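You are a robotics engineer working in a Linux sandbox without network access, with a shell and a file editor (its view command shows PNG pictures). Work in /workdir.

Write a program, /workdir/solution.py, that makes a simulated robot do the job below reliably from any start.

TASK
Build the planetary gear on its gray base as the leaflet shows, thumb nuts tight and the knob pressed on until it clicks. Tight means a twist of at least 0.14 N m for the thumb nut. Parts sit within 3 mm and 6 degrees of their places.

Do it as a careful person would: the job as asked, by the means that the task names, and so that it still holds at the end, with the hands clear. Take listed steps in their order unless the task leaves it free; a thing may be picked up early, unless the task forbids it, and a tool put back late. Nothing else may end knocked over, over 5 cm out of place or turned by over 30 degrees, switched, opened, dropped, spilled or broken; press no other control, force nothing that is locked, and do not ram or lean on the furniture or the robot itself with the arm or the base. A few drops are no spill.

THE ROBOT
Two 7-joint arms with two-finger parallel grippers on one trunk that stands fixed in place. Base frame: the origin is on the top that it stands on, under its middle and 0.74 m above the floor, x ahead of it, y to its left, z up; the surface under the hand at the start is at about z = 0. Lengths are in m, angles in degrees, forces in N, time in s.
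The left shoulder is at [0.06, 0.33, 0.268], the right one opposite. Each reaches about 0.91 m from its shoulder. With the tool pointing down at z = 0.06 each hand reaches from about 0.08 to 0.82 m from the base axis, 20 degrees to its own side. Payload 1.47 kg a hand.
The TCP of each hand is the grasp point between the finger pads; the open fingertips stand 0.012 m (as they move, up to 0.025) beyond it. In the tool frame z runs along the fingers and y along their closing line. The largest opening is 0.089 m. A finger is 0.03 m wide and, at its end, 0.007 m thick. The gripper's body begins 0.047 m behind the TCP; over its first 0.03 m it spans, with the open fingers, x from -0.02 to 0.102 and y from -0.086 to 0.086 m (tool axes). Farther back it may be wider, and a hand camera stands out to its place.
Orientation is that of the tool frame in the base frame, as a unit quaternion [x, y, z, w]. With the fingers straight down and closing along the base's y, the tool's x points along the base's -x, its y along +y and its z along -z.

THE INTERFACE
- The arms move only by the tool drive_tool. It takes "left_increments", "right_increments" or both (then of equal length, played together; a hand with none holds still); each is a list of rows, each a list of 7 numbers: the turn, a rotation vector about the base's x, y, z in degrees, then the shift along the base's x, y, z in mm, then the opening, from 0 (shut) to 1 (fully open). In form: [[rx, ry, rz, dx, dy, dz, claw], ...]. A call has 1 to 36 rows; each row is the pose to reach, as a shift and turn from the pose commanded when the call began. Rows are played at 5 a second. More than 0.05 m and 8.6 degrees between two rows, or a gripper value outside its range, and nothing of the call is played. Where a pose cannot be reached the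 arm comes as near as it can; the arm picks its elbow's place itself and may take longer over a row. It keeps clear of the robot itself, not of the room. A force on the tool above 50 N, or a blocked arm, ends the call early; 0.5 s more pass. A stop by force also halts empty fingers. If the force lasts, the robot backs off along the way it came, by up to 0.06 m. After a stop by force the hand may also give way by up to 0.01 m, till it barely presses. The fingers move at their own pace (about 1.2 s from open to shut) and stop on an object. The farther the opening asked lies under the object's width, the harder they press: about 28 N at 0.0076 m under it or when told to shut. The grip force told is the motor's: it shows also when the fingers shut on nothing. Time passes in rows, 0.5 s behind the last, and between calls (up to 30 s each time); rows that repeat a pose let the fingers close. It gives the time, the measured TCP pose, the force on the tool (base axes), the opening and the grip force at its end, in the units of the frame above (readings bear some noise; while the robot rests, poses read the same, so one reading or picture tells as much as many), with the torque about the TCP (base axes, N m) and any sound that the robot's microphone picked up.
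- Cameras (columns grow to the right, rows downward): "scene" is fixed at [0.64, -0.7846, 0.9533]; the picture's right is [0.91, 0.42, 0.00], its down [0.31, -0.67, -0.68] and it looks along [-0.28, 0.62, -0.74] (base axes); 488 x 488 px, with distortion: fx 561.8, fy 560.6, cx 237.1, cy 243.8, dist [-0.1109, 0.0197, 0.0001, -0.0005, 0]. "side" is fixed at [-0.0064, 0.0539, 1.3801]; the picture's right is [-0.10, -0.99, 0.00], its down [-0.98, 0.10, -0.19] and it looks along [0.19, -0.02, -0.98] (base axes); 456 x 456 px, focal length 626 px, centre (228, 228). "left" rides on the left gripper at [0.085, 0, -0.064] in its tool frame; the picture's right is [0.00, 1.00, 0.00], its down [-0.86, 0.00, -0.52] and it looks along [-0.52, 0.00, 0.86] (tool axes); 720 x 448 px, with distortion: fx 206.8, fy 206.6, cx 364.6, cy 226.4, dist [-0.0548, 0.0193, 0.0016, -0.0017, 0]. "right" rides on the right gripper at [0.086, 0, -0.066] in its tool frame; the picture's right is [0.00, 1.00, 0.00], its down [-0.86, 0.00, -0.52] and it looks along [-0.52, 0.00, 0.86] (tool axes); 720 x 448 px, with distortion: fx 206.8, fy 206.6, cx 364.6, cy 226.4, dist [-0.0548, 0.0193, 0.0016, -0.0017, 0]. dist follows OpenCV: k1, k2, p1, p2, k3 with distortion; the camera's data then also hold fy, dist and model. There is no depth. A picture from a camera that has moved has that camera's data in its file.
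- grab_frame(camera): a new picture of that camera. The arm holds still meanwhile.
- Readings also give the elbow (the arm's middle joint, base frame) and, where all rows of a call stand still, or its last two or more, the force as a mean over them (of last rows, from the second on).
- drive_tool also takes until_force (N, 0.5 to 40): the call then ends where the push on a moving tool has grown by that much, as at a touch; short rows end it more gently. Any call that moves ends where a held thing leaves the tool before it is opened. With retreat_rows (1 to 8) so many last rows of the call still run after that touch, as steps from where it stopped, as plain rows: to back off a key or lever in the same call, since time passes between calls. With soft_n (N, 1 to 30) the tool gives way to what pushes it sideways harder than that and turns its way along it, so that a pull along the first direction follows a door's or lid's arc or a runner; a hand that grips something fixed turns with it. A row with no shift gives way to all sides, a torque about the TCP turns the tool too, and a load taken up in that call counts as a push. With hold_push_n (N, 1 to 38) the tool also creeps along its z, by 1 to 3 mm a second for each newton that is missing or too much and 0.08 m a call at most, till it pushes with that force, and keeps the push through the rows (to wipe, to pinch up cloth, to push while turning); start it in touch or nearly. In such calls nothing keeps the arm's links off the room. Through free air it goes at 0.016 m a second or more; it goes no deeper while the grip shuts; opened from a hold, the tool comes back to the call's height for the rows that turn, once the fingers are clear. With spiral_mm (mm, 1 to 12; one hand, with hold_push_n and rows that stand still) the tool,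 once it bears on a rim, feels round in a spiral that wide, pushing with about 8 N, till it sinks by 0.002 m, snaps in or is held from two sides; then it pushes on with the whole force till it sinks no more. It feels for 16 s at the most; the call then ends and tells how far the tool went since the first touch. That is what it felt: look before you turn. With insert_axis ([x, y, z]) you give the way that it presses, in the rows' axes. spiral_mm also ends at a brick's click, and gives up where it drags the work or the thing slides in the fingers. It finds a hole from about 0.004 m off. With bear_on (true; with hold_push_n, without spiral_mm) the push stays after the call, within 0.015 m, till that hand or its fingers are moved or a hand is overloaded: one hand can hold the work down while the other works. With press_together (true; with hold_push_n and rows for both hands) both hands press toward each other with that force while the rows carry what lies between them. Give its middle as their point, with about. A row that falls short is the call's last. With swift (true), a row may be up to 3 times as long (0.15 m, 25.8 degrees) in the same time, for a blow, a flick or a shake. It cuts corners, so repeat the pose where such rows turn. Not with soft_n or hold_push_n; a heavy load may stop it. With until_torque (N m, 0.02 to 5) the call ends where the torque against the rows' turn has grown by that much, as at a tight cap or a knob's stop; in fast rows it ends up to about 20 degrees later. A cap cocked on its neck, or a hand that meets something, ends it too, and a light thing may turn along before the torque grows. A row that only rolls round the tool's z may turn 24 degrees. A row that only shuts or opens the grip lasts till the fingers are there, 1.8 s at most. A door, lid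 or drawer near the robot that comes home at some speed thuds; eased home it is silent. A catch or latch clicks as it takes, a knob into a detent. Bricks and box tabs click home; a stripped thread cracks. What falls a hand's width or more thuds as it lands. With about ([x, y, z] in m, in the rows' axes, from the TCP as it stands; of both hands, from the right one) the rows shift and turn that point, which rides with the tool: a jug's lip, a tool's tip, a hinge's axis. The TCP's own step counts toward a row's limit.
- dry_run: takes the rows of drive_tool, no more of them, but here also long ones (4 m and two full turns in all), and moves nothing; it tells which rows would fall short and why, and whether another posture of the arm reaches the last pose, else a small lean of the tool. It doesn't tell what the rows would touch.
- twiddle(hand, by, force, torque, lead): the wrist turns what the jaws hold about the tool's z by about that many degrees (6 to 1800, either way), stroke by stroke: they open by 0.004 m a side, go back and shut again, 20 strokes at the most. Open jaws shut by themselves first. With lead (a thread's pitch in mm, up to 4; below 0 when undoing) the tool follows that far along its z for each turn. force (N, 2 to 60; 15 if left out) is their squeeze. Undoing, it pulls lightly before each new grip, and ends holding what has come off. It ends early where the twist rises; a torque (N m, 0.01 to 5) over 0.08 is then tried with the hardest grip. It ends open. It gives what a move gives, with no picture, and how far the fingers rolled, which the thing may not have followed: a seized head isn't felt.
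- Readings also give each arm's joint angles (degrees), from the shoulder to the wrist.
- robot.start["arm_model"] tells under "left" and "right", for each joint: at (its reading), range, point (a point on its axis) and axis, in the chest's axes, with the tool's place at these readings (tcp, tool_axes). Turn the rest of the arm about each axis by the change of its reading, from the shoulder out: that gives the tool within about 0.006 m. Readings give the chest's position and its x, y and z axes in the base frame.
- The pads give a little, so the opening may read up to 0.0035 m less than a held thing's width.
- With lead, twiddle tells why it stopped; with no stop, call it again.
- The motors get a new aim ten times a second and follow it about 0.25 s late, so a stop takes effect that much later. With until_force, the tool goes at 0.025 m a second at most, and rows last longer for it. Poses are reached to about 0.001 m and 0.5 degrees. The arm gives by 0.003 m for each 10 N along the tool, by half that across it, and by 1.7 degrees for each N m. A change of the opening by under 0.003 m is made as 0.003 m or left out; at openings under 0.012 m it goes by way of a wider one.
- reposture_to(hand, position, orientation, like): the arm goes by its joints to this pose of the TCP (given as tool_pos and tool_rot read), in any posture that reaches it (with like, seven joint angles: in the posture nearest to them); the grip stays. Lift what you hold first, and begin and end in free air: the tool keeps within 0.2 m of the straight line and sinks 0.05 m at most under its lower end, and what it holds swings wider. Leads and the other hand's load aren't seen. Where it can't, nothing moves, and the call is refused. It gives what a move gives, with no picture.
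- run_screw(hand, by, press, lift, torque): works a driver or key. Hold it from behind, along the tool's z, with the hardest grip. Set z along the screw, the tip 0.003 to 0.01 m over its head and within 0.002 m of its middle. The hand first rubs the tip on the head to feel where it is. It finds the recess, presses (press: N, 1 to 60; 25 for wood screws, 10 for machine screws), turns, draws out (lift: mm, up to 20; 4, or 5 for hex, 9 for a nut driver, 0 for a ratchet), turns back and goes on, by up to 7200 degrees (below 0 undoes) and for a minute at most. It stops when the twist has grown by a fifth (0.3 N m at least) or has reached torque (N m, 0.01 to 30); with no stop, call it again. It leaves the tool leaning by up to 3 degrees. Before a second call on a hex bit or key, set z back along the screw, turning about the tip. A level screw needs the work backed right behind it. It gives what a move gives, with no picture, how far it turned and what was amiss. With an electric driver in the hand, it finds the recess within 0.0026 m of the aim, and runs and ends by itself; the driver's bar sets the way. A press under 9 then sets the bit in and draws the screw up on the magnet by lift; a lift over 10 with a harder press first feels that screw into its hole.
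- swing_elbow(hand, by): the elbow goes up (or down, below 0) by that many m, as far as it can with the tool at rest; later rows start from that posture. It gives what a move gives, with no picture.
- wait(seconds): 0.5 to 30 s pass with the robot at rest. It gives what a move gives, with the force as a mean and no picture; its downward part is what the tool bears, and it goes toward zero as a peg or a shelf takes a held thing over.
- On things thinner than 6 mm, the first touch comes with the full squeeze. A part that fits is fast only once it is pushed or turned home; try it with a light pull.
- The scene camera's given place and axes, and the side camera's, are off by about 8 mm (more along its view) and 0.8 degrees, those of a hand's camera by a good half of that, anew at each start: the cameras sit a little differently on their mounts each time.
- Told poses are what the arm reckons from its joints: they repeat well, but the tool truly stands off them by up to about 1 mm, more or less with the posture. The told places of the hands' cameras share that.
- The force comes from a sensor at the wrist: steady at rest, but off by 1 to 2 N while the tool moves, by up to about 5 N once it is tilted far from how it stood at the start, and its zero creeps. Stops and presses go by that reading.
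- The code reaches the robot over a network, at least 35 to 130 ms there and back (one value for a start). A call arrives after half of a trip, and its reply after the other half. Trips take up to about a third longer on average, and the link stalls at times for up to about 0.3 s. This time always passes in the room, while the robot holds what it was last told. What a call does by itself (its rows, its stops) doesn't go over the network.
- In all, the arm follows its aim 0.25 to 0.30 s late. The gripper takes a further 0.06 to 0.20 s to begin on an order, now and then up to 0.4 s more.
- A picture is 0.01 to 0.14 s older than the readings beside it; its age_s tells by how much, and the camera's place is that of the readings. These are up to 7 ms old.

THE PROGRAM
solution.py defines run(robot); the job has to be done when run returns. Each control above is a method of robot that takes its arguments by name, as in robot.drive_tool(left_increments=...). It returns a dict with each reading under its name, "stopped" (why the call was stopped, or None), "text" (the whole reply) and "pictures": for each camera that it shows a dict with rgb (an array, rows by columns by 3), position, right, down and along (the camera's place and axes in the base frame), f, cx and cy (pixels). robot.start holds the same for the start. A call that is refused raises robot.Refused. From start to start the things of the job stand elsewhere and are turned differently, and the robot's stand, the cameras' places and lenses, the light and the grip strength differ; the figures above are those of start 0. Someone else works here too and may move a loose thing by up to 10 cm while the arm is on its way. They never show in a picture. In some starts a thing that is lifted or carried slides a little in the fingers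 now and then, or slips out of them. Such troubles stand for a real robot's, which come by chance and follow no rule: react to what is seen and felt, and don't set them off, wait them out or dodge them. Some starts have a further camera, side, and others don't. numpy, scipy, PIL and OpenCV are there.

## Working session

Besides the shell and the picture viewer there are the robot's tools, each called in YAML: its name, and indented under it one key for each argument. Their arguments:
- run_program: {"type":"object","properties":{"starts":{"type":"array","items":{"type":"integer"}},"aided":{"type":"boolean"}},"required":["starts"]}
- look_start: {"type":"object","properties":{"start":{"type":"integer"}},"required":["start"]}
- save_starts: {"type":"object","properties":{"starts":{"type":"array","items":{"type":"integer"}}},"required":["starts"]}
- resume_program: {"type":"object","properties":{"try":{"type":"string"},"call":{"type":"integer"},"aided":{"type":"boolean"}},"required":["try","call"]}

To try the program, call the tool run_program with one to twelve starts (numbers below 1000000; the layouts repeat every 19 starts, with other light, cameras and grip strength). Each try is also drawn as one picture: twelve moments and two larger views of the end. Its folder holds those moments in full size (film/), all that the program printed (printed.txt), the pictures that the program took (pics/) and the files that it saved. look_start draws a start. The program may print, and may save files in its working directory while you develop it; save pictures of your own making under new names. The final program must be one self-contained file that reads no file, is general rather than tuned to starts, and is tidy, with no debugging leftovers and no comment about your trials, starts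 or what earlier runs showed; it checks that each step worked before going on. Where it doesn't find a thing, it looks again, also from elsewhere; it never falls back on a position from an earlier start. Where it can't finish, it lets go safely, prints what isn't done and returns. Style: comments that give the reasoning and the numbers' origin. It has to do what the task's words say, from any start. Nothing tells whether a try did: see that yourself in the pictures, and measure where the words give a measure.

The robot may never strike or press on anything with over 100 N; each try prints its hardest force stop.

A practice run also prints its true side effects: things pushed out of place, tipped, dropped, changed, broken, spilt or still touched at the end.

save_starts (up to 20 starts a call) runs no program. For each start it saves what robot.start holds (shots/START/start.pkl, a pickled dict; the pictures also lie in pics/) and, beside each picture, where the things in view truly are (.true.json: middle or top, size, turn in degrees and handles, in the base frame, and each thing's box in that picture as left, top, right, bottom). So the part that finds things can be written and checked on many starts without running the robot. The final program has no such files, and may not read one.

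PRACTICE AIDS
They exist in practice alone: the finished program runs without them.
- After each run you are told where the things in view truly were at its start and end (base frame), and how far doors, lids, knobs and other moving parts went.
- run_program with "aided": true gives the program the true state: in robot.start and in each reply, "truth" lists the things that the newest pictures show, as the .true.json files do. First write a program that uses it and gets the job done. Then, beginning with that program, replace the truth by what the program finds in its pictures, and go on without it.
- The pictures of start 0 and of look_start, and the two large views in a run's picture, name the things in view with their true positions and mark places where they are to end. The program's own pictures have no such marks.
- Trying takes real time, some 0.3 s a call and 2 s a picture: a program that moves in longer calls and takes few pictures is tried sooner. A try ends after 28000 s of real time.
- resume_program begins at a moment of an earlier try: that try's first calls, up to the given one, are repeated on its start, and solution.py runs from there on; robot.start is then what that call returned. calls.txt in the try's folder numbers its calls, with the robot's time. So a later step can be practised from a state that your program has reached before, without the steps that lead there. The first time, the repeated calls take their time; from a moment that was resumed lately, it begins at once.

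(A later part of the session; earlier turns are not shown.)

```bash
cd /workdir; cat src/a_head.py src/b_arm.py src/c_view.py
```

```text
"""Builds the planetary gear of the leaflet on its gray base.

Only the two hand cameras are used. Each is first calibrated on the base, whose outline and holes
are known. Every part is then looked at from straight above, taken from the top, looked at again
in the fingers, set in by feel and checked in a picture before the next one is fetched.

Lengths are in m and angles in degrees unless a name or a comment says otherwise.
"""
import math
from collections import namedtuple

import cv2
import numpy as np
from scipy.ndimage import gaussian_filter1d
from scipy.optimize import least_squares
from scipy.spatial.transform import Rotation

MM = 0.001
X, Y, Z = np.eye(3)


class Stuck(Exception):
    """The job can't be carried on; the text says why."""


def polar(radius, angle):
    a = np.radians(angle)
    return np.stack([radius * np.cos(a), radius * np.sin(a)], -1)


def bearing_of(v):
    return math.degrees(math.atan2(v[1], v[0]))


def wrap(angle, period=360.0):
    return (angle + period / 2) % period - period / 2


def at(xy, z):
    xy = np.asarray(xy, float)[..., :2]
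    return np.concatenate([xy, np.broadcast_to(z, xy.shape[:-1])[..., None]], -1)


def unit(v):
    return v / np.maximum(np.linalg.norm(v, axis=-1, keepdims=True), 1e-12)


def spin(angle):
    return Rotation.from_euler("z", angle, degrees=True)


# ---------------------------------------------------------------------------------------------
# The arms
# ---------------------------------------------------------------------------------------------

FULL_GAP = 89 * MM
TIP = 25 * MM           # the fingertips stand this far beyond the TCP at openings under 40 mm
CAMERA_OUT, CAMERA_UP = 85 * MM, 65 * MM
TRAVEL_Z = 0.14         # TCP height of an empty hand: its tips clear the finished gear by 29 mm


class Setback(Exception):
    """One attempt has failed; another may work."""


class Dropped(Setback):
    """The held part has left the fingers."""


def tool(yaw, lean=0.0):
    """Fingers down. At yaw 0 the camera is on the -x side; a lean above 0 raises the camera."""
    return Rotation.from_euler("ZY", [yaw, 180 + lean], degrees=True)


def hand_balls(gap):
    """The hand as balls (x, y, z, radius) in the tool frame, sized from the robot's description."""
    balls = [(85, 0, -66, 22), (50, 0, -85, 20), (0, 0, -87, 40), (-50, 0, -135, 35),
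             (0, 0, -165, 50), (0, 0, -235, 55)]
    for s in (-1, 1):
        y = gap / MM / 2
        balls += [(x, s * (y + 3.5), 21.5, 3.5) for x in (-11.5, 0, 11.5)]      # pad
        balls += [(x, s * (y + 10.5), 13.5, 3.5) for x in (-5, 5)]              # its backing
        balls += [(0, s * (y + 16), -18, 12), (0, s * 52, -45, 15), (0, s * 45, -87, 40)]
    return np.array(balls) * MM


class Arm:
    """One arm with its hand and camera."""

    def __init__(self, robot, side):
        self.robot, self.side, self.reply = robot, side, robot.start
        self.sign = 1 if side == "left" else -1
        model = robot.start["arm_model"][side]
        self.shoulder = np.array(robot.start["chest position"]) + model["point"][1]
        self.shoulder[:2] = (np.array(robot.start["chest position"]) + model["point"][0])[:2]
        self.limits = np.array(model["range"])
        self.aim, self.aim_rot, self.aim_gap = self.pos, self.rot, FULL_GAP
        self.mount = np.zeros(6)
        self.base = None        # the base as this arm reckons it
        self.wall = math.inf    # y of the wall on the left
        self.parked = False

    def read(self, name):
        return np.array(self.reply[f"{self.side}_{name}"], float)

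    @property
    def pos(self):
        return self.read("tool_pos")

    @property
    def rot(self):
        return Rotation.from_quat(self.read("tool_rot"))

    @property
    def gap(self):
        return float(self.read("finger_gap"))

    @property
    def yaw(self):
        return bearing_of(self.aim_rot.apply([0, 1, 0])) - 90

    def bearing(self, xy):
        return bearing_of(np.asarray(xy)[:2] - self.shoulder[:2])

    def distance(self, xy):
        return float(np.linalg.norm(np.asarray(xy)[:2] - self.shoulder[:2]))

    def within_reach(self, pos, least=0.215):
        """The nearest place, on the same line from the shoulder, where the hand can point down."""
        b = self.bearing(pos)
        for distance in np.arange(np.clip(self.distance(pos), least, 0.68), 0.69, 0.01):
            pos = at(self.shoulder[:2] + polar(distance, b), pos[2])
            if self.posture(pos, tool(b + 180)) is not None:
                break
        return pos

    def posture(self, pos, rot):
        """Joint angles with the elbow straight above the arm's line, or None if there are none.

        Left to itself the arm lets its elbow drift outward, toward the wall; in this posture it
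        takes the least room. The link sizes are those of the arm's model.
        """
        upper, upper_bend = math.hypot(0.293, 0.0525), math.atan2(0.0525, 0.293)
        fore, fore_bend = math.hypot(0.3425, 0.0775), math.atan2(0.0775, 0.3425)
        flange = pos - rot.apply([0, 0, 0.247]) - self.shoulder
        wrist = flange - at(polar(0.076, bearing_of(flange)), 0.0)
        for _ in range(30):     # the wrist's 76 mm offset turns with the forearm, hence the loop
            span = np.linalg.norm(wrist)
            if not 0.1 < span < upper + fore - 0.008:
                return None
            slant = math.acos(wrist[2] / span)
            j2 = slant - math.acos((upper ** 2 + span ** 2 - fore ** 2) / (2 * upper * span)) - upper_bend
            pitch = slant + math.acos((fore ** 2 + span ** 2 - upper ** 2) / (2 * fore * span)) + fore_bend
            j1 = math.atan2(wrist[1], wrist[0])
            j5, j6, j7 = (Rotation.from_euler("ZY", [j1, pitch]).inv() * rot).as_euler("ZYZ")
            miss = flange + rot.apply(at(polar(0.076, -math.degrees(j7)), 0.0)) - wrist
            if np.linalg.norm(miss) < MM:
                joints = np.degrees([j1, j2, 0, pitch - j2, j5, j6, j7])
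                joints[::2] *= -self.sign
                joints[6] = wrap(joints[6] - 180)
                free = (joints > self.limits[:, 0] + 2) & (joints < self.limits[:, 1] - 2)
                # Near the shoulder the elbow leans back, and its housing stands 0.11 m to the side.
                elbow = self.shoulder[1] + upper * math.sin(j2 + upper_bend) * math.sin(j1)
                bulge = 0.11 * math.cos(j1) + 0.055 * abs(math.sin(j1))
                return joints if free.all() and elbow + bulge < self.wall else None
            wrist = wrist + 0.6 * miss
        return None

    def finish(self, reply):
        """Takes a reply. After a stop the next rows count from where the hand stands."""
        self.reply, self.parked = reply, False
        if reply["stopped"]:
            self.aim, self.aim_rot = self.pos, self.rot
            if "left the tool" in reply["stopped"]:
                raise Dropped("it slipped out of the fingers")
        return reply["stopped"]

    def drive(self, pos=None, rot=None, gap=None, step=0.03, rest=1, **options):
        """A straight move in rows of the given step. Gives the reason of a stop, or None."""
        pos = self.aim if pos is None else np.asarray(pos, float)
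        rot = self.aim_rot if rot is None else rot
        self.aim_gap = self.aim_gap if gap is None else min(gap, FULL_GAP)
        shift, turn = pos - self.aim, (rot * self.aim_rot.inv()).as_rotvec(degrees=True)
        n = min(36 - rest, math.ceil(max(np.linalg.norm(shift) / step, np.linalg.norm(turn) / 8, 1)))
        rows = [[*map(float, turn * k / n), *map(float, shift * k / n / MM), self.aim_gap / FULL_GAP]
                for k in [*range(1, n + 1)] + [n] * rest]
        reply = self.robot.drive_tool(**{f"{self.side}_increments": rows}, **options)
        self.aim, self.aim_rot = pos, rot
        return self.finish(reply)

    def steer(self, pos, rot, **options):
        """Like drive, but adds what the arm fell short by last time: friction holds it back alike on a like way."""
        return self.drive(pos + self.aim - self.pos, self.aim_rot * self.rot.inv() * rot, **options)

    def rise(self, z, step=0.03):
        if self.aim[2] < z:
            self.drive(at(self.aim, z), step=step, rest=0)

    def travel(self, pos, rot):
        """A move by the joints through free air. Gives whether the hand got there."""
        joints = self.posture(pos, rot)
        if joints is None:
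            return False
        try:
            reply = self.robot.reposture_to(hand=self.side, position=[*map(float, pos)],
                                            orientation=[*map(float, rot.as_quat())], like=[*map(float, joints)])
        except self.robot.Refused:
            return False
        self.aim, self.aim_rot = np.asarray(pos, float), rot
        if self.finish(reply):
            raise Setback(reply["stopped"])
        return np.linalg.norm(self.pos - pos) < 5 * MM

    def view(self):
        view = View(self.robot.grab_frame(camera=self.side)["pictures"][self.side], self.mount)
        if self.base is not None:
            view.spare_fingers(self.pos, self.rot, self.gap)
        return view


# ---------------------------------------------------------------------------------------------
# Pictures
# ---------------------------------------------------------------------------------------------

FINGER_ROW, BODY_ROW = 250, 350     # the fingers show below the first row, the gripper's body below the second


def sample(image, uv):
    """The image's values at the pixels uv (any shape); zero outside."""
    flat = np.asarray(uv, np.float32).reshape(-1, 2)
    # cv2.remap takes maps of under 32768 a side, so the list is folded into rows.
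    grid = np.zeros((len(flat) // 256 + 1, 256, 2), np.float32)
    grid.reshape(-1, 2)[:len(flat)] = flat
    out = cv2.remap(image, grid, None, cv2.INTER_LINEAR, borderValue=0)
    return out.reshape((-1,) + image.shape[2:])[:len(flat)].reshape(uv.shape[:-1] + image.shape[2:])


class View:
    """One picture of a hand camera, with the camera's place."""

    def __init__(self, picture, mount):
        self.focal = np.array([picture["f"], picture.get("fy", picture["f"])])
        self.middle = np.array([picture["cx"], picture["cy"]])
        self.dist = np.array(picture.get("dist", [0.0] * 5), float)
        axes = Rotation.from_matrix([picture["right"], picture["down"], picture["along"]]).as_matrix()
        self.told = np.array(picture["position"], float), axes
        self.remount(mount)
        self.rgb = np.asarray(picture["rgb"], np.float32)
        # Logarithms make contrasts independent of the light; the 12 keeps the grain of black down.
        r, g, b = cv2.split(np.log(cv2.GaussianBlur(self.rgb, (0, 0), 0.6) + 12))
        self.tone = cv2.merge([(r + g + b) / 3, r - g, b - (r + g) / 2])    # light, red, blue
        gx, gy = (cv2.Sobel(self.tone, -1, *d) / 8 for d in ((1, 0), (0, 1)))
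        xx, yy, xy = (gx * gx).sum(2), (gy * gy).sum(2), (gx * gy).sum(2)
        # Edge direction as the doubled angle, so that an edge counts whichever side is lighter.
        # Its length levels off at 1 from a slope of about 3 % a pixel, well above the grain.
        self.lines = cv2.merge([xx - yy, 2 * xy]) / (xx + yy + 0.03 ** 2)[..., None]
        self.busy = cv2.dilate((np.linalg.norm(self.lines, axis=2) > 0.5).astype(np.uint8), np.ones((13, 13)))
        self.table = np.median(self.tone[:FINGER_ROW:4, 100:-100:4].reshape(-1, 3), 0)
        self.clear = np.zeros(xx.shape, np.uint8)
        self.clear[4:FINGER_ROW, 4:-4] = 1

    def spare_fingers(self, pos, rot, gap):
        """With a calibrated camera all of the picture can be used but the fingers themselves."""
        self.clear[4:BODY_ROW, 4:-4] = 1
        tip = np.interp(gap, [40 * MM, FULL_GAP], [TIP, 13 * MM]) / MM
        # Pad, backing and link of a finger, each as (half width, y beyond the gap, z) of its corners.
        pad = [(15.5, y, z) for y in (-0.3, 8) for z in (tip + 0.5, tip - 45)]
        backing = [(9, 2, tip - 8), (9, 15, tip - 8), (13, 2, tip - 45), (13, 21, tip - 45)]
        link = [(13, 2, tip - 40), (13, 21, tip - 40), (17, 2, -50), (17, 66, -50)]
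        for side in (-1, 1):
            for piece in (pad, backing, link):
                corners = np.array([(k * x, side * (gap / MM / 2 + y), z) for x, y, z in piece for k in (-1, 1)])
                uv = self.project(pos + rot.apply(corners * MM))
                cv2.fillConvexPoly(self.clear, cv2.convexHull(np.round(uv).astype(np.int32)), 0)

    def remount(self, mount):
        """Applies a correction of the told place: shift and turn (rad) in the camera's axes."""
        place, axes = self.told
        self.place = place + mount[:3] @ axes
        self.axes = Rotation.from_rotvec(mount[3:6]).as_matrix() @ axes

    def project(self, points):
        q = (points - self.place) @ self.axes.T
        depth = np.maximum(q[..., 2], 1e-3)
        x, y = np.clip(q[..., 0] / depth, -3, 3), np.clip(q[..., 1] / depth, -3, 3)
        k1, k2, p1, p2, k3 = self.dist
        r2 = x * x + y * y
        s = 1 + r2 * (k1 + r2 * (k2 + r2 * k3))
        bent = [x * s + 2 * p1 * x * y + p2 * (r2 + 2 * x * x), y * s + 2 * p2 * x * y + p1 * (r2 + 2 * y * y)]
        return np.stack(bent, -1) * self.focal + self.middle

    def cast(self, uv, z):
        """Where the rays through the pixels uv meet the level plane at height z."""
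        plain = (np.asarray(uv, float).reshape(-1, 1, 2) - self.middle) / self.focal
        xy = cv2.undistortPoints(plain, np.eye(3), self.dist).reshape(-1, 2)
        rays = at(xy, 1.0) @ self.axes
        return self.place + rays * ((z - self.place[2]) / np.minimum(rays[:, 2], -1e-3))[:, None]

    def shows(self, uv):
        """Which pixels lie in the picture and aren't hidden by the hand."""
        return sample(self.clear, uv) > 0

    def painted(self, uv, colour):
        """Whether most of the pixels along uv's last axis but one lie within a colour's bounds."""
        tone = sample(self.tone, uv) - self.table
        return ((tone > colour[0]) & (tone < colour[1])).all(-1).mean(-1) > 0.55

    def normals(self, points, tangents):
        """The pixels of edge points and the unit normals of their edges in the picture."""
        uv = self.project(points)
        along = unit(self.project(points + tangents * 0.1 * MM) - uv)
        return uv, np.stack([along[..., 1], -along[..., 0]], -1)

    def agreement(self, uv, normals):
        """Per point: 1 on an edge that runs as expected, 0 on plain ground, -1 on one across."""
        nx, ny = normals[..., 0], normals[..., 1]
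        lines = sample(self.lines, uv)
        return lines[..., 0] * (nx * nx - ny * ny) + lines[..., 1] * 2 * nx * ny

    def snap(self, uv, normals, reach):
        """Moves each pixel along its normal, by reach pixels at most, onto the sharpest edge."""
        steps = np.arange(-reach - 2, reach + 2.01, 0.25)
        across = np.stack([normals[:, 1], -normals[:, 0]], -1)
        # Three neighbouring profiles are averaged against the grain.
        profile = sum(sample(self.rgb, (uv + k * across)[:, None] + normals[:, None] * steps[:, None])
                      for k in (-0.7, 0, 0.7)) / 3
        slope = np.linalg.norm(gaussian_filter1d(profile, 2.5, axis=1, order=1), axis=2)[:, 7:-7]
        slope *= 4 / (profile.mean((1, 2)) + 12)[:, None]
        peak = (slope[:, 1:-1] >= slope[:, :-2]) & (slope[:, 1:-1] > slope[:, 2:])
        merit = slope[:, 1:-1] * peak * np.exp(-0.5 * (steps[8:-8] / reach) ** 2)
        rows, i = np.arange(len(uv)), merit.argmax(1) + 1
        a, b, c = slope[rows, i - 1], slope[rows, i], slope[rows, i + 1]
        shift = steps[i + 7] + 0.125 * (c - a) / np.maximum(2 * b - a - c, 1e-9)
        return uv + normals * shift[:, None], (merit.max(1) > 0) & (b > 0.03)
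```

```bash
cd /workdir; cat src/d_base.py src/e_shape.py
```

```text
# ---------------------------------------------------------------------------------------------
# The base
# ---------------------------------------------------------------------------------------------

BASE_HALF, BASE_TOP = 75 * MM, 18 * MM
PIN_CIRCLE, STUD_CIRCLE = 33.75 * MM, 38 * MM


def find_square(view):
    """Searches a picture for the base's outline. Gives (merit, x, y, yaw); the base scores over 0.5."""
    step = 2 * MM
    half = round(BASE_HALF / step)
    grid = np.mgrid[-230:231, -230:231].transpose(1, 2, 0) * step
    best = (0.0, 0.0, 0.0, 0.0)
    for yaw in range(-45, 45, 3):
        xy = view.place[:2] + grid @ spin(yaw).as_matrix()[:2, :2].T
        uv = view.project(at(xy, BASE_TOP))
        seen = cv2.erode(view.shows(uv).astype(np.float32), np.ones((3, 3)))
        top = sample(view.tone, uv)
        # The base is darker than the table or, where it has a sheen, at least bluer.
        slate = top @ np.float32([-1, -1, 2])
        sides = []
        for axis in (0, 1):
            slope = np.clip(np.gradient(slate, axis=axis) / 0.04, -1, 1) * seen
            for sign in (1, -1):
                # A side is straight for 110 mm (55 cells). The told height of the camera may be
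                # 6 % off, which moves each side by 2 cells.
                run = cv2.blur(sign * slope + 0.6 * (1 - seen), (55, 1) if axis == 0 else (1, 55))
                run = cv2.dilate(run, np.ones((5, 1) if axis == 0 else (1, 5)))
                sides.append(np.roll(run, sign * half, axis))
        # It is of one colour, unlike the leaflets and the other kit's tray, and mostly in view.
        colour = cv2.blur(top[..., 1:], (64, 64))
        spread = np.sqrt(np.abs(cv2.blur(top[..., 1:] ** 2, (64, 64)) - colour ** 2).sum(2))
        merit = (np.min(sides, 0) + np.mean(sides, 0)) / 2 * cv2.blur(seen, (75, 75)) - 2 * spread
        i = np.unravel_index(cv2.GaussianBlur(merit, (0, 0), 1.5).argmax(), merit.shape)
        best = max(best, (float(merit[i]), *xy[i], yaw))
    return best


def circle(radius, z, count, middle=(0.0, 0.0)):
    """Points of a level circle and their tangents."""
    angles = (np.arange(count) + 0.5) * 360 / count
    return at(middle + polar(radius, angles), z), at(polar(1, angles + 90), 0.0)


def base_edges():
    """Edge points of the base's top in its own frame: 80 of the sides, then the pocket and the holes."""
    run = np.linspace(-60 * MM, 60 * MM, 20)[:, None]
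    edges = [(at(polar(BASE_HALF, a) + run * polar(1, a + 90), BASE_TOP), at(0 * run + polar(1, a + 90), 0.0))
             for a in (0, 90, 180, 270)]
    edges += [circle(11.7 * MM, BASE_TOP, 24)]
    edges += [circle(4.5 * MM, BASE_TOP, 12, polar(PIN_CIRCLE, a)) for a in (0, 120, 240)]
    return [np.concatenate(e) for e in zip(*edges)]


def calibrate(views, base, depth):
    """Fits the camera's mount and the base's place to pictures taken all round the base.

    depth is a first guess of the mount's error along the view, where it is largest. Gives the
    mount, the base as (x, y, yaw) and the share of the outline that the fit meets.
    """
    def placed(p):
        points, tangents = base_edges()
        turn = spin(math.degrees(p[8]))
        return turn.apply(points) + at(p[6:8], 0.0), turn.apply(tangents)

    def misses(p, found):
        points, out = placed(p)[0], []
        for view, (use, uv, normals) in zip(views, found):
            view.remount(p[:6])
            out.append(((view.project(points[use]) - uv) * normals).sum(1))
        return np.concatenate(out)

    p = np.array([0, 0, depth, 0, 0, 0, base[0], base[1], math.radians(base[2])])
    prior = p.copy()
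    spread = np.array([5, 5, 15, 10, 10, 10, 1e3, 1e3, 1e5]) * MM
    for reach in (22, 14, 8, 4, 2, 1.5):
        for view in views:
            view.remount(p[:6])
        if reach == 2:      # the outline has four turns; the pins' holes tell which one it is
            turns = [p + np.eye(9)[8] * k * math.pi / 2 for k in (0, 1, 2, -1)]
            p = max(turns, key=lambda q: sum(v.agreement(*v.normals(*placed(q)))[104:].sum() for v in views))
        points, tangents = placed(p)
        found = []
        for view in views:
            uv, normals = view.normals(points, tangents)
            edge, use = view.snap(uv, normals, reach)
            use &= view.shows(uv) & ((np.arange(len(uv)) < 80) | (reach <= 2))
            found.append((use, edge[use], normals[use]))
        p = least_squares(lambda q: np.r_[misses(q, found), 0.3 * (q - prior) / spread], p, x_scale=MM,
                          loss="cauchy", f_scale=max(0.3, reach / 6), max_nfev=25).x
    met = (np.abs(misses(p, found)) < 0.7).sum() / sum(v.shows(v.project(points)).sum() for v in views)
    return p[:6], np.array([p[6], p[7], wrap(math.degrees(p[8]))]), met



# ---------------------------------------------------------------------------------------------
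# The parts' shapes
# ---------------------------------------------------------------------------------------------

class Tier:
    """An upright prism between two heights, in mm.

    It is round, or has so many lobes, given as (angle, radius) from the middle of a lobe to the
    middle of the gap beside it.
    """

    def __init__(self, low, high, outline, lobes=0):
        self.low, self.high, self.lobes = low * MM, high * MM, lobes
        if lobes:
            half = np.array(outline, float)
            one = np.r_[half[:0:-1] * [-1, 1], half[:-1]]
            corners = np.concatenate([polar(one[:, 1], one[:, 0] + k * 360 / lobes) for k in range(lobes)])
        else:
            corners = polar(outline, np.arange(0, 360, 2))
        self.corners = np.r_[corners, corners[:1]] * MM
        self.lengths = np.r_[0, np.cumsum(np.linalg.norm(np.diff(self.corners, axis=0), axis=1))]
        xy = self.along(np.linspace(0, self.lengths[-1], 4000))
        self.radii = np.interp(np.arange(1441) / 4 - 180, np.degrees(np.arctan2(xy[:, 1], xy[:, 0])),
                               np.hypot(*xy.T), period=360)
        self.radius = self.radii.max()

    def along(self, lengths):
        return np.stack([np.interp(lengths, self.lengths, c) for c in self.corners.T], -1)

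    def edges(self, eye, spacing, hollow):
        """Its rims and the two upright lines where the sight from the eye grazes it, as (points, tangents)."""
        count = round(self.lengths[-1] / spacing)
        lengths = (np.arange(count) + 0.5) * self.lengths[-1] / count
        xy, ahead = self.along(lengths), self.along(lengths + 0.2 * MM) - self.along(lengths - 0.2 * MM)
        # The far rim of teeth lies in their shade and hardly shows.
        levels = (self.low, self.high) if self.lobes < 12 else (self.high if eye[2] > self.low else self.low,)
        edges = [(at(xy, z), at(unit(ahead), 0.0)) for z in levels]
        away, z = np.hypot(*eye[:2]), np.arange(self.low + spacing / 2, self.high, spacing)
        if not self.lobes and not hollow and away > max(2 * self.radius, 0.15 * abs(eye[2])):
            half = math.degrees(math.acos(self.radius / away))
            edges += [(at(polar(self.radius, bearing_of(eye) + side * half + 0 * z), z), np.tile(Z, (len(z), 1)))
                      for side in (-1, 1)]
        return edges

    def holds(self, radius, angle, z, margin):
        edge = self.radii[(angle * 4 + 720.5).astype(int)] if self.lobes else self.radius
        return (radius < edge + margin) & (z > self.low - margin) & (z < self.high + margin)


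def teeth(count, *flank):
    """A gear's outline for Tier, from the (radius, half width) of a tooth at its tip down to its root."""
    corners = [(math.degrees(math.asin(width / radius)), radius) for radius, width in flank]
    return [(0, flank[0][0]), *corners, (180 / count, flank[-1][0])], count


class Shape:
    """A kind of part, standing upright on its own origin.

    hollows are cut out of the tiers; marks are further circles (x, y, z, radius) that show on it.
    paint is a circle (radius, z) on which its colour shows, and colour the bounds of that colour
    against the table's, as (light, red, blue) in View.tone.
    """

    def __init__(self, name, paint, colour, tiers, hollows=(), marks=()):
        self.name, self.tiers, self.hollows, self.colour = name, tiers, hollows, np.array(colour).T
        self.radius, self.height = max(t.radius for t in tiers), max(t.high for t in tiers)
        self.lobes = max(t.lobes for t in [*tiers, *hollows])
        self.period = 360 / (self.lobes or 1)
        self.spacing = float(np.clip(self.radius / 20, 0.8 * MM, 2 * MM))
        self.marks = [circle(r * MM, z * MM, round(6.3 * r * MM / self.spacing), np.array([x, y]) * MM)
                      for x, y, z, r in marks]
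        self.paint = circle(paint[0] * MM, paint[1] * MM, 9)[0]
        self.posts = np.array([(0, 0, t.high, t.radius) for t in tiers])
        self.sketches = {}

    def solid(self, points):
        where = np.hypot(points[..., 0], points[..., 1]), np.degrees(np.arctan2(points[..., 1], points[..., 0])), points[..., 2]
        return (np.any([t.holds(*where, -0.1 * MM) for t in self.tiers], 0)
                & ~np.any([t.holds(*where, 0.1 * MM) for t in self.hollows], 0))

    def edges(self, eye):
        """Points and tangents of the edges that an eye sees, all in the part's own frame."""
        edges = [edge for t in [*self.tiers, *self.hollows] for edge in t.edges(eye, self.spacing, t in self.hollows)]
        points, tangents = map(np.concatenate, zip(*edges, *self.marks))
        steps = np.r_[0.8 * MM, np.arange(2 * MM, 20 * MM + 1.2 * self.height, 2 * MM)]
        seen = ~self.solid(points[:, None] + unit(eye - points)[:, None] * steps[:, None]).any(1)
        return points[seen], tangents[seen]

    def sketch(self, slope):
        """48 of the edge points that show from far off, with their tangents; slope is (x, y) over z."""
        if slope not in self.sketches:
            edges = np.array(self.edges(at(slope, 1.0) * 0.25))
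            self.sketches[slope] = edges[:, np.linspace(0, edges.shape[1] - 1, 48).astype(int)]
        return self.sketches[slope]


def ring_of(radius, first, z, size):
    return [(*polar(radius / MM, first + k * 120), z, size) for k in range(3)]


# The sizes are measured in pictures and by the fingers' opening; the tooth counts are the leaflet's.
# The bounds of the colours are those seen under many lights, with a margin.
STEEL, IVORY = [(-1.2, 1), (-0.08, 0.08), (-0.16, 0.16)], [(-0.7, 0.7), (-0.03, 0.09), (-0.2, 0.02)]
BLACK, BRASS = [(-2.5, -0.3), (-0.1, 0.1), (-0.12, 0.2)], [(-1.6, 0.8), (-0.05, 0.45), (-1.3, -0.22)]
BEARING = Shape("bearing", (7.7, 11), [(-1.5, 0.4), (-0.4, 0.02), (0.1, 0.9)],
                [Tier(0, 11, 11)], [Tier(0, 11, 4)], [(0, 0, 11, 9), (0, 0, 11, 6.2)])
PIN = Shape("pin", (2, 46), STEEL, [Tier(0, 46, 4)])
BUSHING = Shape("bushing", (8, 4), BRASS, [Tier(0, 4, 10), Tier(4, 20, 6)], [Tier(0, 20, 4)])
PLANET = Shape("planet gear", (13, 12), IVORY,
               [Tier(0, 12, *teeth(15, (20.6, 0.55), (18.75, 1.45), (17, 1.9), (15.7, 1.9))), Tier(12, 20, 10)],
               [Tier(0, 20, 6.25)])
SUN = Shape("sun gear", (10, 22), STEEL,
            [Tier(0, 10, 4), Tier(10, 22, *teeth(12, (16.9, 0.55), (15, 1.45), (13.3, 1.9), (11.9, 1.9))),
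             Tier(22, 30, 8), Tier(30, 64, 4)])
RING = Shape("ring gear", (61, 18), [(-1.5, 0.3), (-0.7, -0.3), (0.5, 1.0)], [Tier(0, 18, 66)],
             [Tier(0, 16, *teeth(42, (54.8, 0.8), (52.5, 1.9), (50.4, 3.0))), Tier(16, 18, 56)])
SPACER = Shape("spacer", (5, 26), BLACK, [Tier(0, 26, 6.9)], [Tier(0, 26, 3.1)])
CARRIER = Shape("carrier", (27, 6), [(-1.7, 0.3), (0.6, 1.4), (-1.0, -0.3)],
                [Tier(0, 6, [(0, 41.9), (3, 41.8), (56, 48.9), (60, 49.1)], 3), Tier(6, 17, 13)], [Tier(0, 17, 4.5)],
                ring_of(PIN_CIRCLE, 0, 6, 4.5) + ring_of(STUD_CIRCLE, 60, 6, 3.5))
NUT = Shape("thumb nut", (7, 22), BRASS, [Tier(0, 3, 9.5), Tier(3, 11, 5.2), Tier(11, 22, 10.4)], [Tier(0, 22, 2.8)])
KNOB = Shape("knob", (10, 22), BLACK, [Tier(0, 6, 10.7), Tier(6, 22, [(0, 14.8), (3, 14.7), (12, 14.1), (15, 14)], 12)])
RACK = Shape("rack", (13, 20.5), [(-0.6, 0.7), (0.01, 0.08), (-0.2, -0.045)],
             [Tier(0, 20.5, [(0, 87.7), (14.08, 90.42), (90, 22)], 2)])
RACK_PINS = np.array([[x, 0, 6] for x in (-14.5, 25.5, 65.5)]) * MM
BASE = Shape("base", (0, 18), STEEL, [Tier(0, 18, [(0, 75), (40, 97.9), (45, 97.5)], 4)])
RING.posts = np.c_[polar(58, np.arange(0, 360, 10)), [(18, 8.5)] * 36] * MM
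RACK.posts = np.array([(x, 0, 20.5, 24) for x in np.linspace(-72, 72, 9)]) * MM
BASE.posts = np.array([(0, 0, 18, 85)] + ring_of(STUD_CIRCLE, 60, 57, 3)) * MM
KINDS = [BEARING, BUSHING, PLANET, SUN, RING, SPACER, CARRIER, NUT, KNOB, RACK]


class Thing:
    """A part with its pose: the middle of its underside, and its turn. It stands among others that may hide it."""

    def __init__(self, shape, pos, rot, among=()):
        self.shape, self.pos, self.rot, self.among = shape, np.array(pos, float), rot, among
        self.merit = 0.0

    @property
    def yaw(self):
        return bearing_of(self.rot.apply(X))

    def within(self, pos, rot):
        """The same part in the frame that has this pose."""
        return Thing(self.shape, rot.inv().apply(self.pos - pos), rot.inv() * self.rot)

    def out_of(self, pos, rot):
        """The same part, so far given in the frame that has this pose, in the outer frame."""
        return Thing(self.shape, pos + rot.apply(self.pos), rot * self.rot)

    def posts(self):
        """Upright cylinders (x, y, radius, top) that enclose it."""
        points = self.pos + self.rot.apply(self.shape.posts[:, :3])
        return np.c_[points[:, :2], self.shape.posts[:, 3], points[:, 2]]

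    def hides(self, points, eye):
        sights = points[:, None] + unit(eye - points)[:, None] * np.arange(1, 90, 2)[:, None] * MM - self.pos
        sights = sights @ self.rot.as_matrix()
        inside = (np.abs(sights[..., :2]) < self.shape.radius).all(-1) & (sights[..., 2] < self.shape.height)
        inside[inside] = self.shape.solid(sights[inside])
        return inside.any(1)

    def edges(self, view):
        """Its edges that show in a picture: points, their pixels, the normals there, and their share of all."""
        points, tangents = self.shape.edges(self.rot.inv().apply(view.place - self.pos))
        points = self.pos + self.rot.apply(points)
        uv, normals = view.normals(points, self.rot.apply(tangents))
        seen = view.shows(uv)
        for other in self.among:
            seen[seen] = ~other.hides(points[seen], view.place)
        return points[seen], uv[seen], normals[seen], seen.mean()

    def fit(self, views, freedoms, reaches=(2.5, 1.5, 1.2)):
        """Moves the part so that its edges meet those of the pictures, and scores the match.

        freedoms are the motions allowed, as rows of a shift and a turn (rad) about the part's
        origin; the length of each says how far off the pose may be that way. reaches are the
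        distances, in pixels, over which an edge is sought in each round.
        """
        freedoms, moved = np.array(freedoms), np.zeros(len(freedoms))
        for reach in reaches:
            slopes, misses = [np.zeros((0, len(freedoms)))], [np.zeros(0)]
            for view in views:
                points, uv, normals, _ = self.edges(view)
                if len(uv):
                    edge, met = view.snap(uv, normals, reach)
                    met &= view.agreement(edge, normals) > 0.2
                    shifts = freedoms[:, None, :3] + np.cross(freedoms[:, None, 3:], points - self.pos)
                    slopes.append(((view.project(points + 0.01 * shifts) - uv) * normals).sum(2).T[met] * 100)
                    misses.append(((edge - uv) * normals).sum(1)[met])
            slopes, misses, step = np.concatenate(slopes), np.concatenate(misses), 0 * moved
            for scale in (reach, reach / 2, reach / 3):     # stray edges count for less and less
                weighted = slopes.T / (1 + ((slopes @ step - misses) / scale) ** 2)
                step = np.linalg.solve(weighted @ slopes + np.eye(len(step)), weighted @ misses - moved)
            moved += step
            self.pos = self.pos + (step @ freedoms)[:3]
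            self.rot = Rotation.from_rotvec((step @ freedoms)[3:]) * self.rot
        self.merit = self.score(views)
        return self

    def score(self, views):
        """From 0 on bare ground to 1 where every edge shows."""
        total, count = 0.0, 5
        for view in views:
            _, uv, normals, _ = self.edges(view)
            if len(uv):
                edge, met = view.snap(uv, normals, 1.2)
                total += (met * np.exp(-((edge - uv) ** 2).sum(1)) * np.maximum(view.agreement(edge, normals), 0)).sum()
                count += len(uv)
        return float(total / count)


def shift(direction, size):
    return np.r_[np.asarray(direction, float) * size, 0, 0, 0]


def turn(axis, angle):
    return np.r_[0, 0, 0, np.asarray(axis, float) * math.radians(angle)]


STEEPEST = 1.2      # tangent of the most slanting sight at which a part is still told well
ON_A_LEVEL = [shift(X, 3 * MM), shift(Y, 3 * MM), turn(Z, 5)]


def candidates(view, shape, allowed):
    """Searches a picture for parts of one kind that stand on the table, at the places allowed."""
    stride = 4 if shape is RACK else 2
    pixels = np.argwhere(view.clear[::stride, ::stride])[:, ::-1] * stride
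    places = at(view.cast(pixels, shape.paint[0, 2]), 0.0)
    slopes = (view.place - places)[:, :2] / view.place[2]
    keep = (np.linalg.norm(slopes, axis=1) < STEEPEST) & allowed(places)
    uv = view.project(places[keep, None] + shape.paint)
    keep[keep] = view.painted(uv, shape.colour) & (sample(view.busy, uv).mean(1) > 0.5)
    places, slopes = places[keep], slopes[keep]
    # The turn is tried in steps that move the outline by about 2 mm, 4 mm for the largest parts.
    steps = math.ceil(math.radians(shape.period) * min(shape.radius, 40 * MM) / (2 * MM)) if shape.lobes else 1
    yaws = np.arange(steps) * shape.period / steps
    scores = np.zeros((len(places), steps))
    for k, yaw in enumerate(yaws if len(places) else ()):
        turned = spin(yaw).as_matrix()
        sights, which = np.unique(np.round(slopes @ turned[:2, :2] / 0.3), axis=0, return_inverse=True)
        sketches = np.array([shape.sketch(tuple(sight * 0.3)) for sight in sights]) @ turned.T
        points, tangents = sketches[which.ravel()].transpose(1, 0, 2, 3)
        scores[:, k] = view.agreement(*view.normals(places[:, None] + points, tangents)).mean(1)
    best, found = scores.max(1), []
    while len(found) < 8 and best.max(initial=0) > 0.25:
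        i = best.argmax()
        thing = Thing(shape, places[i], spin(yaws[scores[i].argmax()]))
        found.append(thing.fit([view], ON_A_LEVEL, (stride * 1.5, stride, 1.5, 1.2)))
        best[np.linalg.norm(places - places[i], axis=1) < min(shape.radius, 20 * MM)] = 0
    return found
```

```bash
cd /workdir; cat src/g_cell.py
```

```text
# ---------------------------------------------------------------------------------------------
# Getting about the table
# ---------------------------------------------------------------------------------------------

class Cell:
    """Both arms, the room round them and what is known to stand on the table."""

    def __init__(self, robot):
        self.robot = robot
        self.arms = self.left, self.right = Arm(robot, "left"), Arm(robot, "right")
        self.base = None        # (x, y) of the base's middle
        self.things = []        # what stands loose on the table
        self.seated = []        # the parts built in, in the base's frame
        self.racked = [0, 1, 2]     # which of the rack's holes still have a pin

    def clearance(self, pos, rot, gap, but=None, loose=True):
        """How near the hand comes to anything when it is lowered to this pose."""
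        balls = hand_balls(gap)
        p, r = pos + rot.apply(balls[:, :3]), balls[:, 3]
        # Seen from the base's middle, the leaflets stand 0.26 m ahead and lean back by 30 degrees.
        # This kit's is 0.43 m wide, the other kit's begins 0.52 m to the right; the wall runs 0.5 m to the left.
        ahead, left = (p[:, :2] - self.base).T
        beside = np.minimum(np.abs(left) - 0.215, left + 0.52)
        leaflets = np.maximum((0.26 - ahead) * 0.866 + p[:, 2] * 0.5, beside) - r
        room = [0.5 - left]
        # Upright things as (x, y, radius, top): the arms' columns and the mast with its clamp.
        posts = [(*arm.shoulder[:2], 0.06, 0.4) for arm in self.arms] + [(0, 0, 0.04, 2.0), (0.02, 0, 0.055, 0.11)]
        if loose:
            posts += [post for thing in self.things + self.built(self.left) if thing is not but for post in thing.posts()]
        x, y, radius, top = np.transpose(posts)[..., None]
        room += list(np.maximum(np.hypot(p[:, 0] - x, p[:, 1] - y) - radius, p[:, 2] - top))
        # The leaflets' place is known to 40 mm only, so the distance from them counts for a sixth.
        return float(min((np.array(room) - r).min(), leaflets.min() / 6))

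    def built(self, arm):
        """The base with all that is built on it, where this arm reckons them to be."""
        return [arm.base] + [thing.out_of(arm.base.pos, arm.base.rot) for thing in self.seated]

    def way_is_free(self, arm, pos, rot):
        """Whether hand and elbow, on their arc round the shoulder, stay clear of leaflets and wall."""
        def state(p, r):
            b = arm.bearing(p)
            return np.array([arm.distance(p), b, p[2], (bearing_of(r.apply([0, 1, 0])) - 90 - b) % 360])

        way = [(at(arm.shoulder[:2] + polar(d, b), z), tool(b + turn))
               for d, b, z, turn in np.linspace(state(arm.aim, arm.aim_rot), state(pos, rot), 16)]
        room = [self.clearance(p, r, arm.aim_gap, loose=False) for p, r in way]
        bent = [arm.posture(p, tool(arm.bearing(p) + 180)) is None for p, _ in way]
        return min(room) >= min(7 * MM, room[0], room[-1]) - MM and any(bent) <= (bent[0] or bent[-1])

    def go(self, arm, pos, rot):
        """Takes a hand to a pose above all loose things. Gives whether it got there."""
        other = self.right if arm is self.left else self.left
        if not other.parked:
            self.park(other)
        return self.swing(arm, pos, rot)

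    def swing(self, arm, pos, rot):
        def drawn_in(p, r):
            inner = arm.within_reach(np.minimum(p, at(self.base + [0.1, 0.25], 1.0)), 0.33)
            return inner, spin(arm.bearing(inner) - arm.bearing(p)) * r

        arm.rise(min(TRAVEL_Z, pos[2]))
        if arm.posture(pos, rot) is None:
            return False
        stops = [(pos, rot)]
        if self.base is not None and not self.way_is_free(arm, pos, rot):
            stops = [drawn_in(arm.aim, arm.aim_rot), drawn_in(pos, rot)] + stops
        return [arm.travel(*stop) for stop in stops][-1]

    def park(self, arm):
        """Puts a hand high and to its own side, out of the other's way."""
        if self.base is None:
            y = 0.36 if arm is self.left else -0.42
        else:
            y = max(0.36, self.base[1] + 0.34) if arm is self.left else min(-0.42, self.base[1] - 0.7)
        pos = arm.within_reach(np.array([0.27, y, 0.38]))
        arm.parked = self.swing(arm, pos, tool(arm.bearing(pos) - 25 * arm.sign))

    def hover(self, arm, xy, z, yaw):
        """Goes as near to an upright pose as the arm allows, and takes a picture there."""
        pos = arm.within_reach(at(xy, z))
        for change in (0, 15, -30):     # the wrist has a blind sector of 14 degrees
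            if self.go(arm, pos, tool(yaw + change)):
                return arm.view()
        return None

    def find_base(self):
        """Finds the base: in the first pictures, else from above the table."""
        best = max(find_square(View(self.robot.start["pictures"][arm.side], arm.mount)) for arm in self.arms)
        for arm, x, y in ((self.left, 0.36, 0.15), (self.left, 0.36, 0.34), (self.right, 0.36, -0.1),
                          (self.left, 0.48, 0.15), (self.right, 0.36, -0.35)):
            if best[0] > 0.85:
                break
            view = self.hover(arm, (x, y), 0.3, 0)
            best = max(best, find_square(view)) if view else best
        if best[0] < 0.7:
            raise Stuck("the base was not found")
        self.base = np.array(best[1:3])
        self.left.wall = self.base[1] + 0.49
        return best[1:]

    def calibrate(self, arm, guess):
        """Calibrates one hand's camera on the base. Gives whether it worked."""
        views = []
        for quarter in range(4):
            yaw = arm.bearing(self.base) + 45 + 90 * quarter
            # Two heights tell a tilted camera from a shifted one. At the lower one the open
            # fingers are still 19 mm above the tallest loose part, the sun.
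            for out, z in ((0.04, 0.15), (CAMERA_OUT, 0.095))[::1 if quarter % 2 == 0 else -1]:
                views.append(self.hover(arm, self.base + polar(out, yaw), z, yaw))
        views = [view for view in views if view]
        for depth in (0, -15 * MM, 15 * MM) if len(views) >= 4 else ():
            mount, base, met = calibrate(views, guess, depth)
            if met > 0.5:
                arm.mount, arm.base = mount, Thing(BASE, at(base, 0.0), spin(base[2]))
                return True
        return False


    def on_table(self, places):
        """Which places lie beside the base and short of the table's far end."""
        local = self.left.base.rot.inv().apply(places - self.left.base.pos)
        return (np.abs(local[:, :2]).max(1) > BASE_HALF) & (places[:, 0] < self.base[0] + 0.42)

    def note(self, view, kinds):
        """Brings the list of loose things up to date with a picture."""
        def slant(thing):
            return np.linalg.norm((thing.pos - view.place)[:2]) / view.place[2]

        old = [thing for thing in self.things if thing.shape in kinds and slant(thing) < STEEPEST]
        found = [thing for shape in kinds for thing in candidates(view, shape, self.on_table)]
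        found += [Thing(thing.shape, thing.pos, thing.rot).fit([view], ON_A_LEVEL, (5, 3, 1.5, 1.2)) for thing in old]
        found = [thing for thing in found if thing.merit > LEAST_MERIT[thing.shape] and thing.edges(view)[3] > 0.6]
        for thing in found:     # the more slanting the sight, the less exact the place
            thing.rank = thing.merit - LEAST_MERIT[thing.shape] - 0.2 * slant(thing)
        gone = [thing for thing in old if slant(thing) < 0.7 and thing.edges(view)[3] > 0.9]
        kept = [thing for thing in self.things if thing.shape is not PIN and thing not in gone]
        # Of all that claim one spot, the best seen is believed.
        self.things = []
        for thing in sorted(found + kept, key=lambda thing: -thing.rank):
            if not any(overlap(thing, other) for other in self.things):
                self.things.append(thing)
        racks = [thing for thing in self.things if thing.shape is RACK]
        for rack in racks[:1]:
            if rack in found:
                rack.rot = max((rack.rot, spin(180) * rack.rot),
                               key=lambda rot: sum(pin.score([view]) for pin in self.pins(Thing(RACK, rack.pos, rot))))
            self.things += self.pins(rack)

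    def pins(self, rack):
        pins = [Thing(PIN, rack.pos + rack.rot.apply(RACK_PINS[hole]), rack.rot, [rack]) for hole in self.racked]
        for pin, hole in zip(pins, self.racked):
            pin.hole, pin.rank = hole, 0.0
        return pins

    def survey(self, shift=0.0):
        """Looks over the table round the base, with the right hand where the left one doesn't reach."""
        spots = [(x + shift, self.base[1] + y + shift) for k, y in enumerate((-0.41, -0.19, 0.03, 0.25))
                 for x in (0.185, 0.345, 0.5)[::-1 if k % 2 else 1]]
        for arm in (self.right, self.left):
            for xy in spots:
                if (arm is self.left) == (self.left.distance(xy) < 0.62 and xy[1] > -0.15):
                    view = self.hover(arm, xy, 0.15, 0)
                    if view:
                        self.note(view, KINDS)


# Below these scores an outline is taken for chance. Teeth and bare steel show less clearly than the rest.
LEAST_MERIT = {BEARING: 0.37, PIN: 0.2, BUSHING: 0.38, PLANET: 0.32, SUN: 0.32, RING: 0.33, SPACER: 0.5,
               CARRIER: 0.38, NUT: 0.46, KNOB: 0.48, RACK: 0.55}


def overlap(one, other):
    a, b = one.posts(), other.posts()
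    return (np.linalg.norm(a[:, None, :2] - b[:, :2], axis=2) < 0.7 * (a[:, None, 2] + b[:, 2])).any()
```

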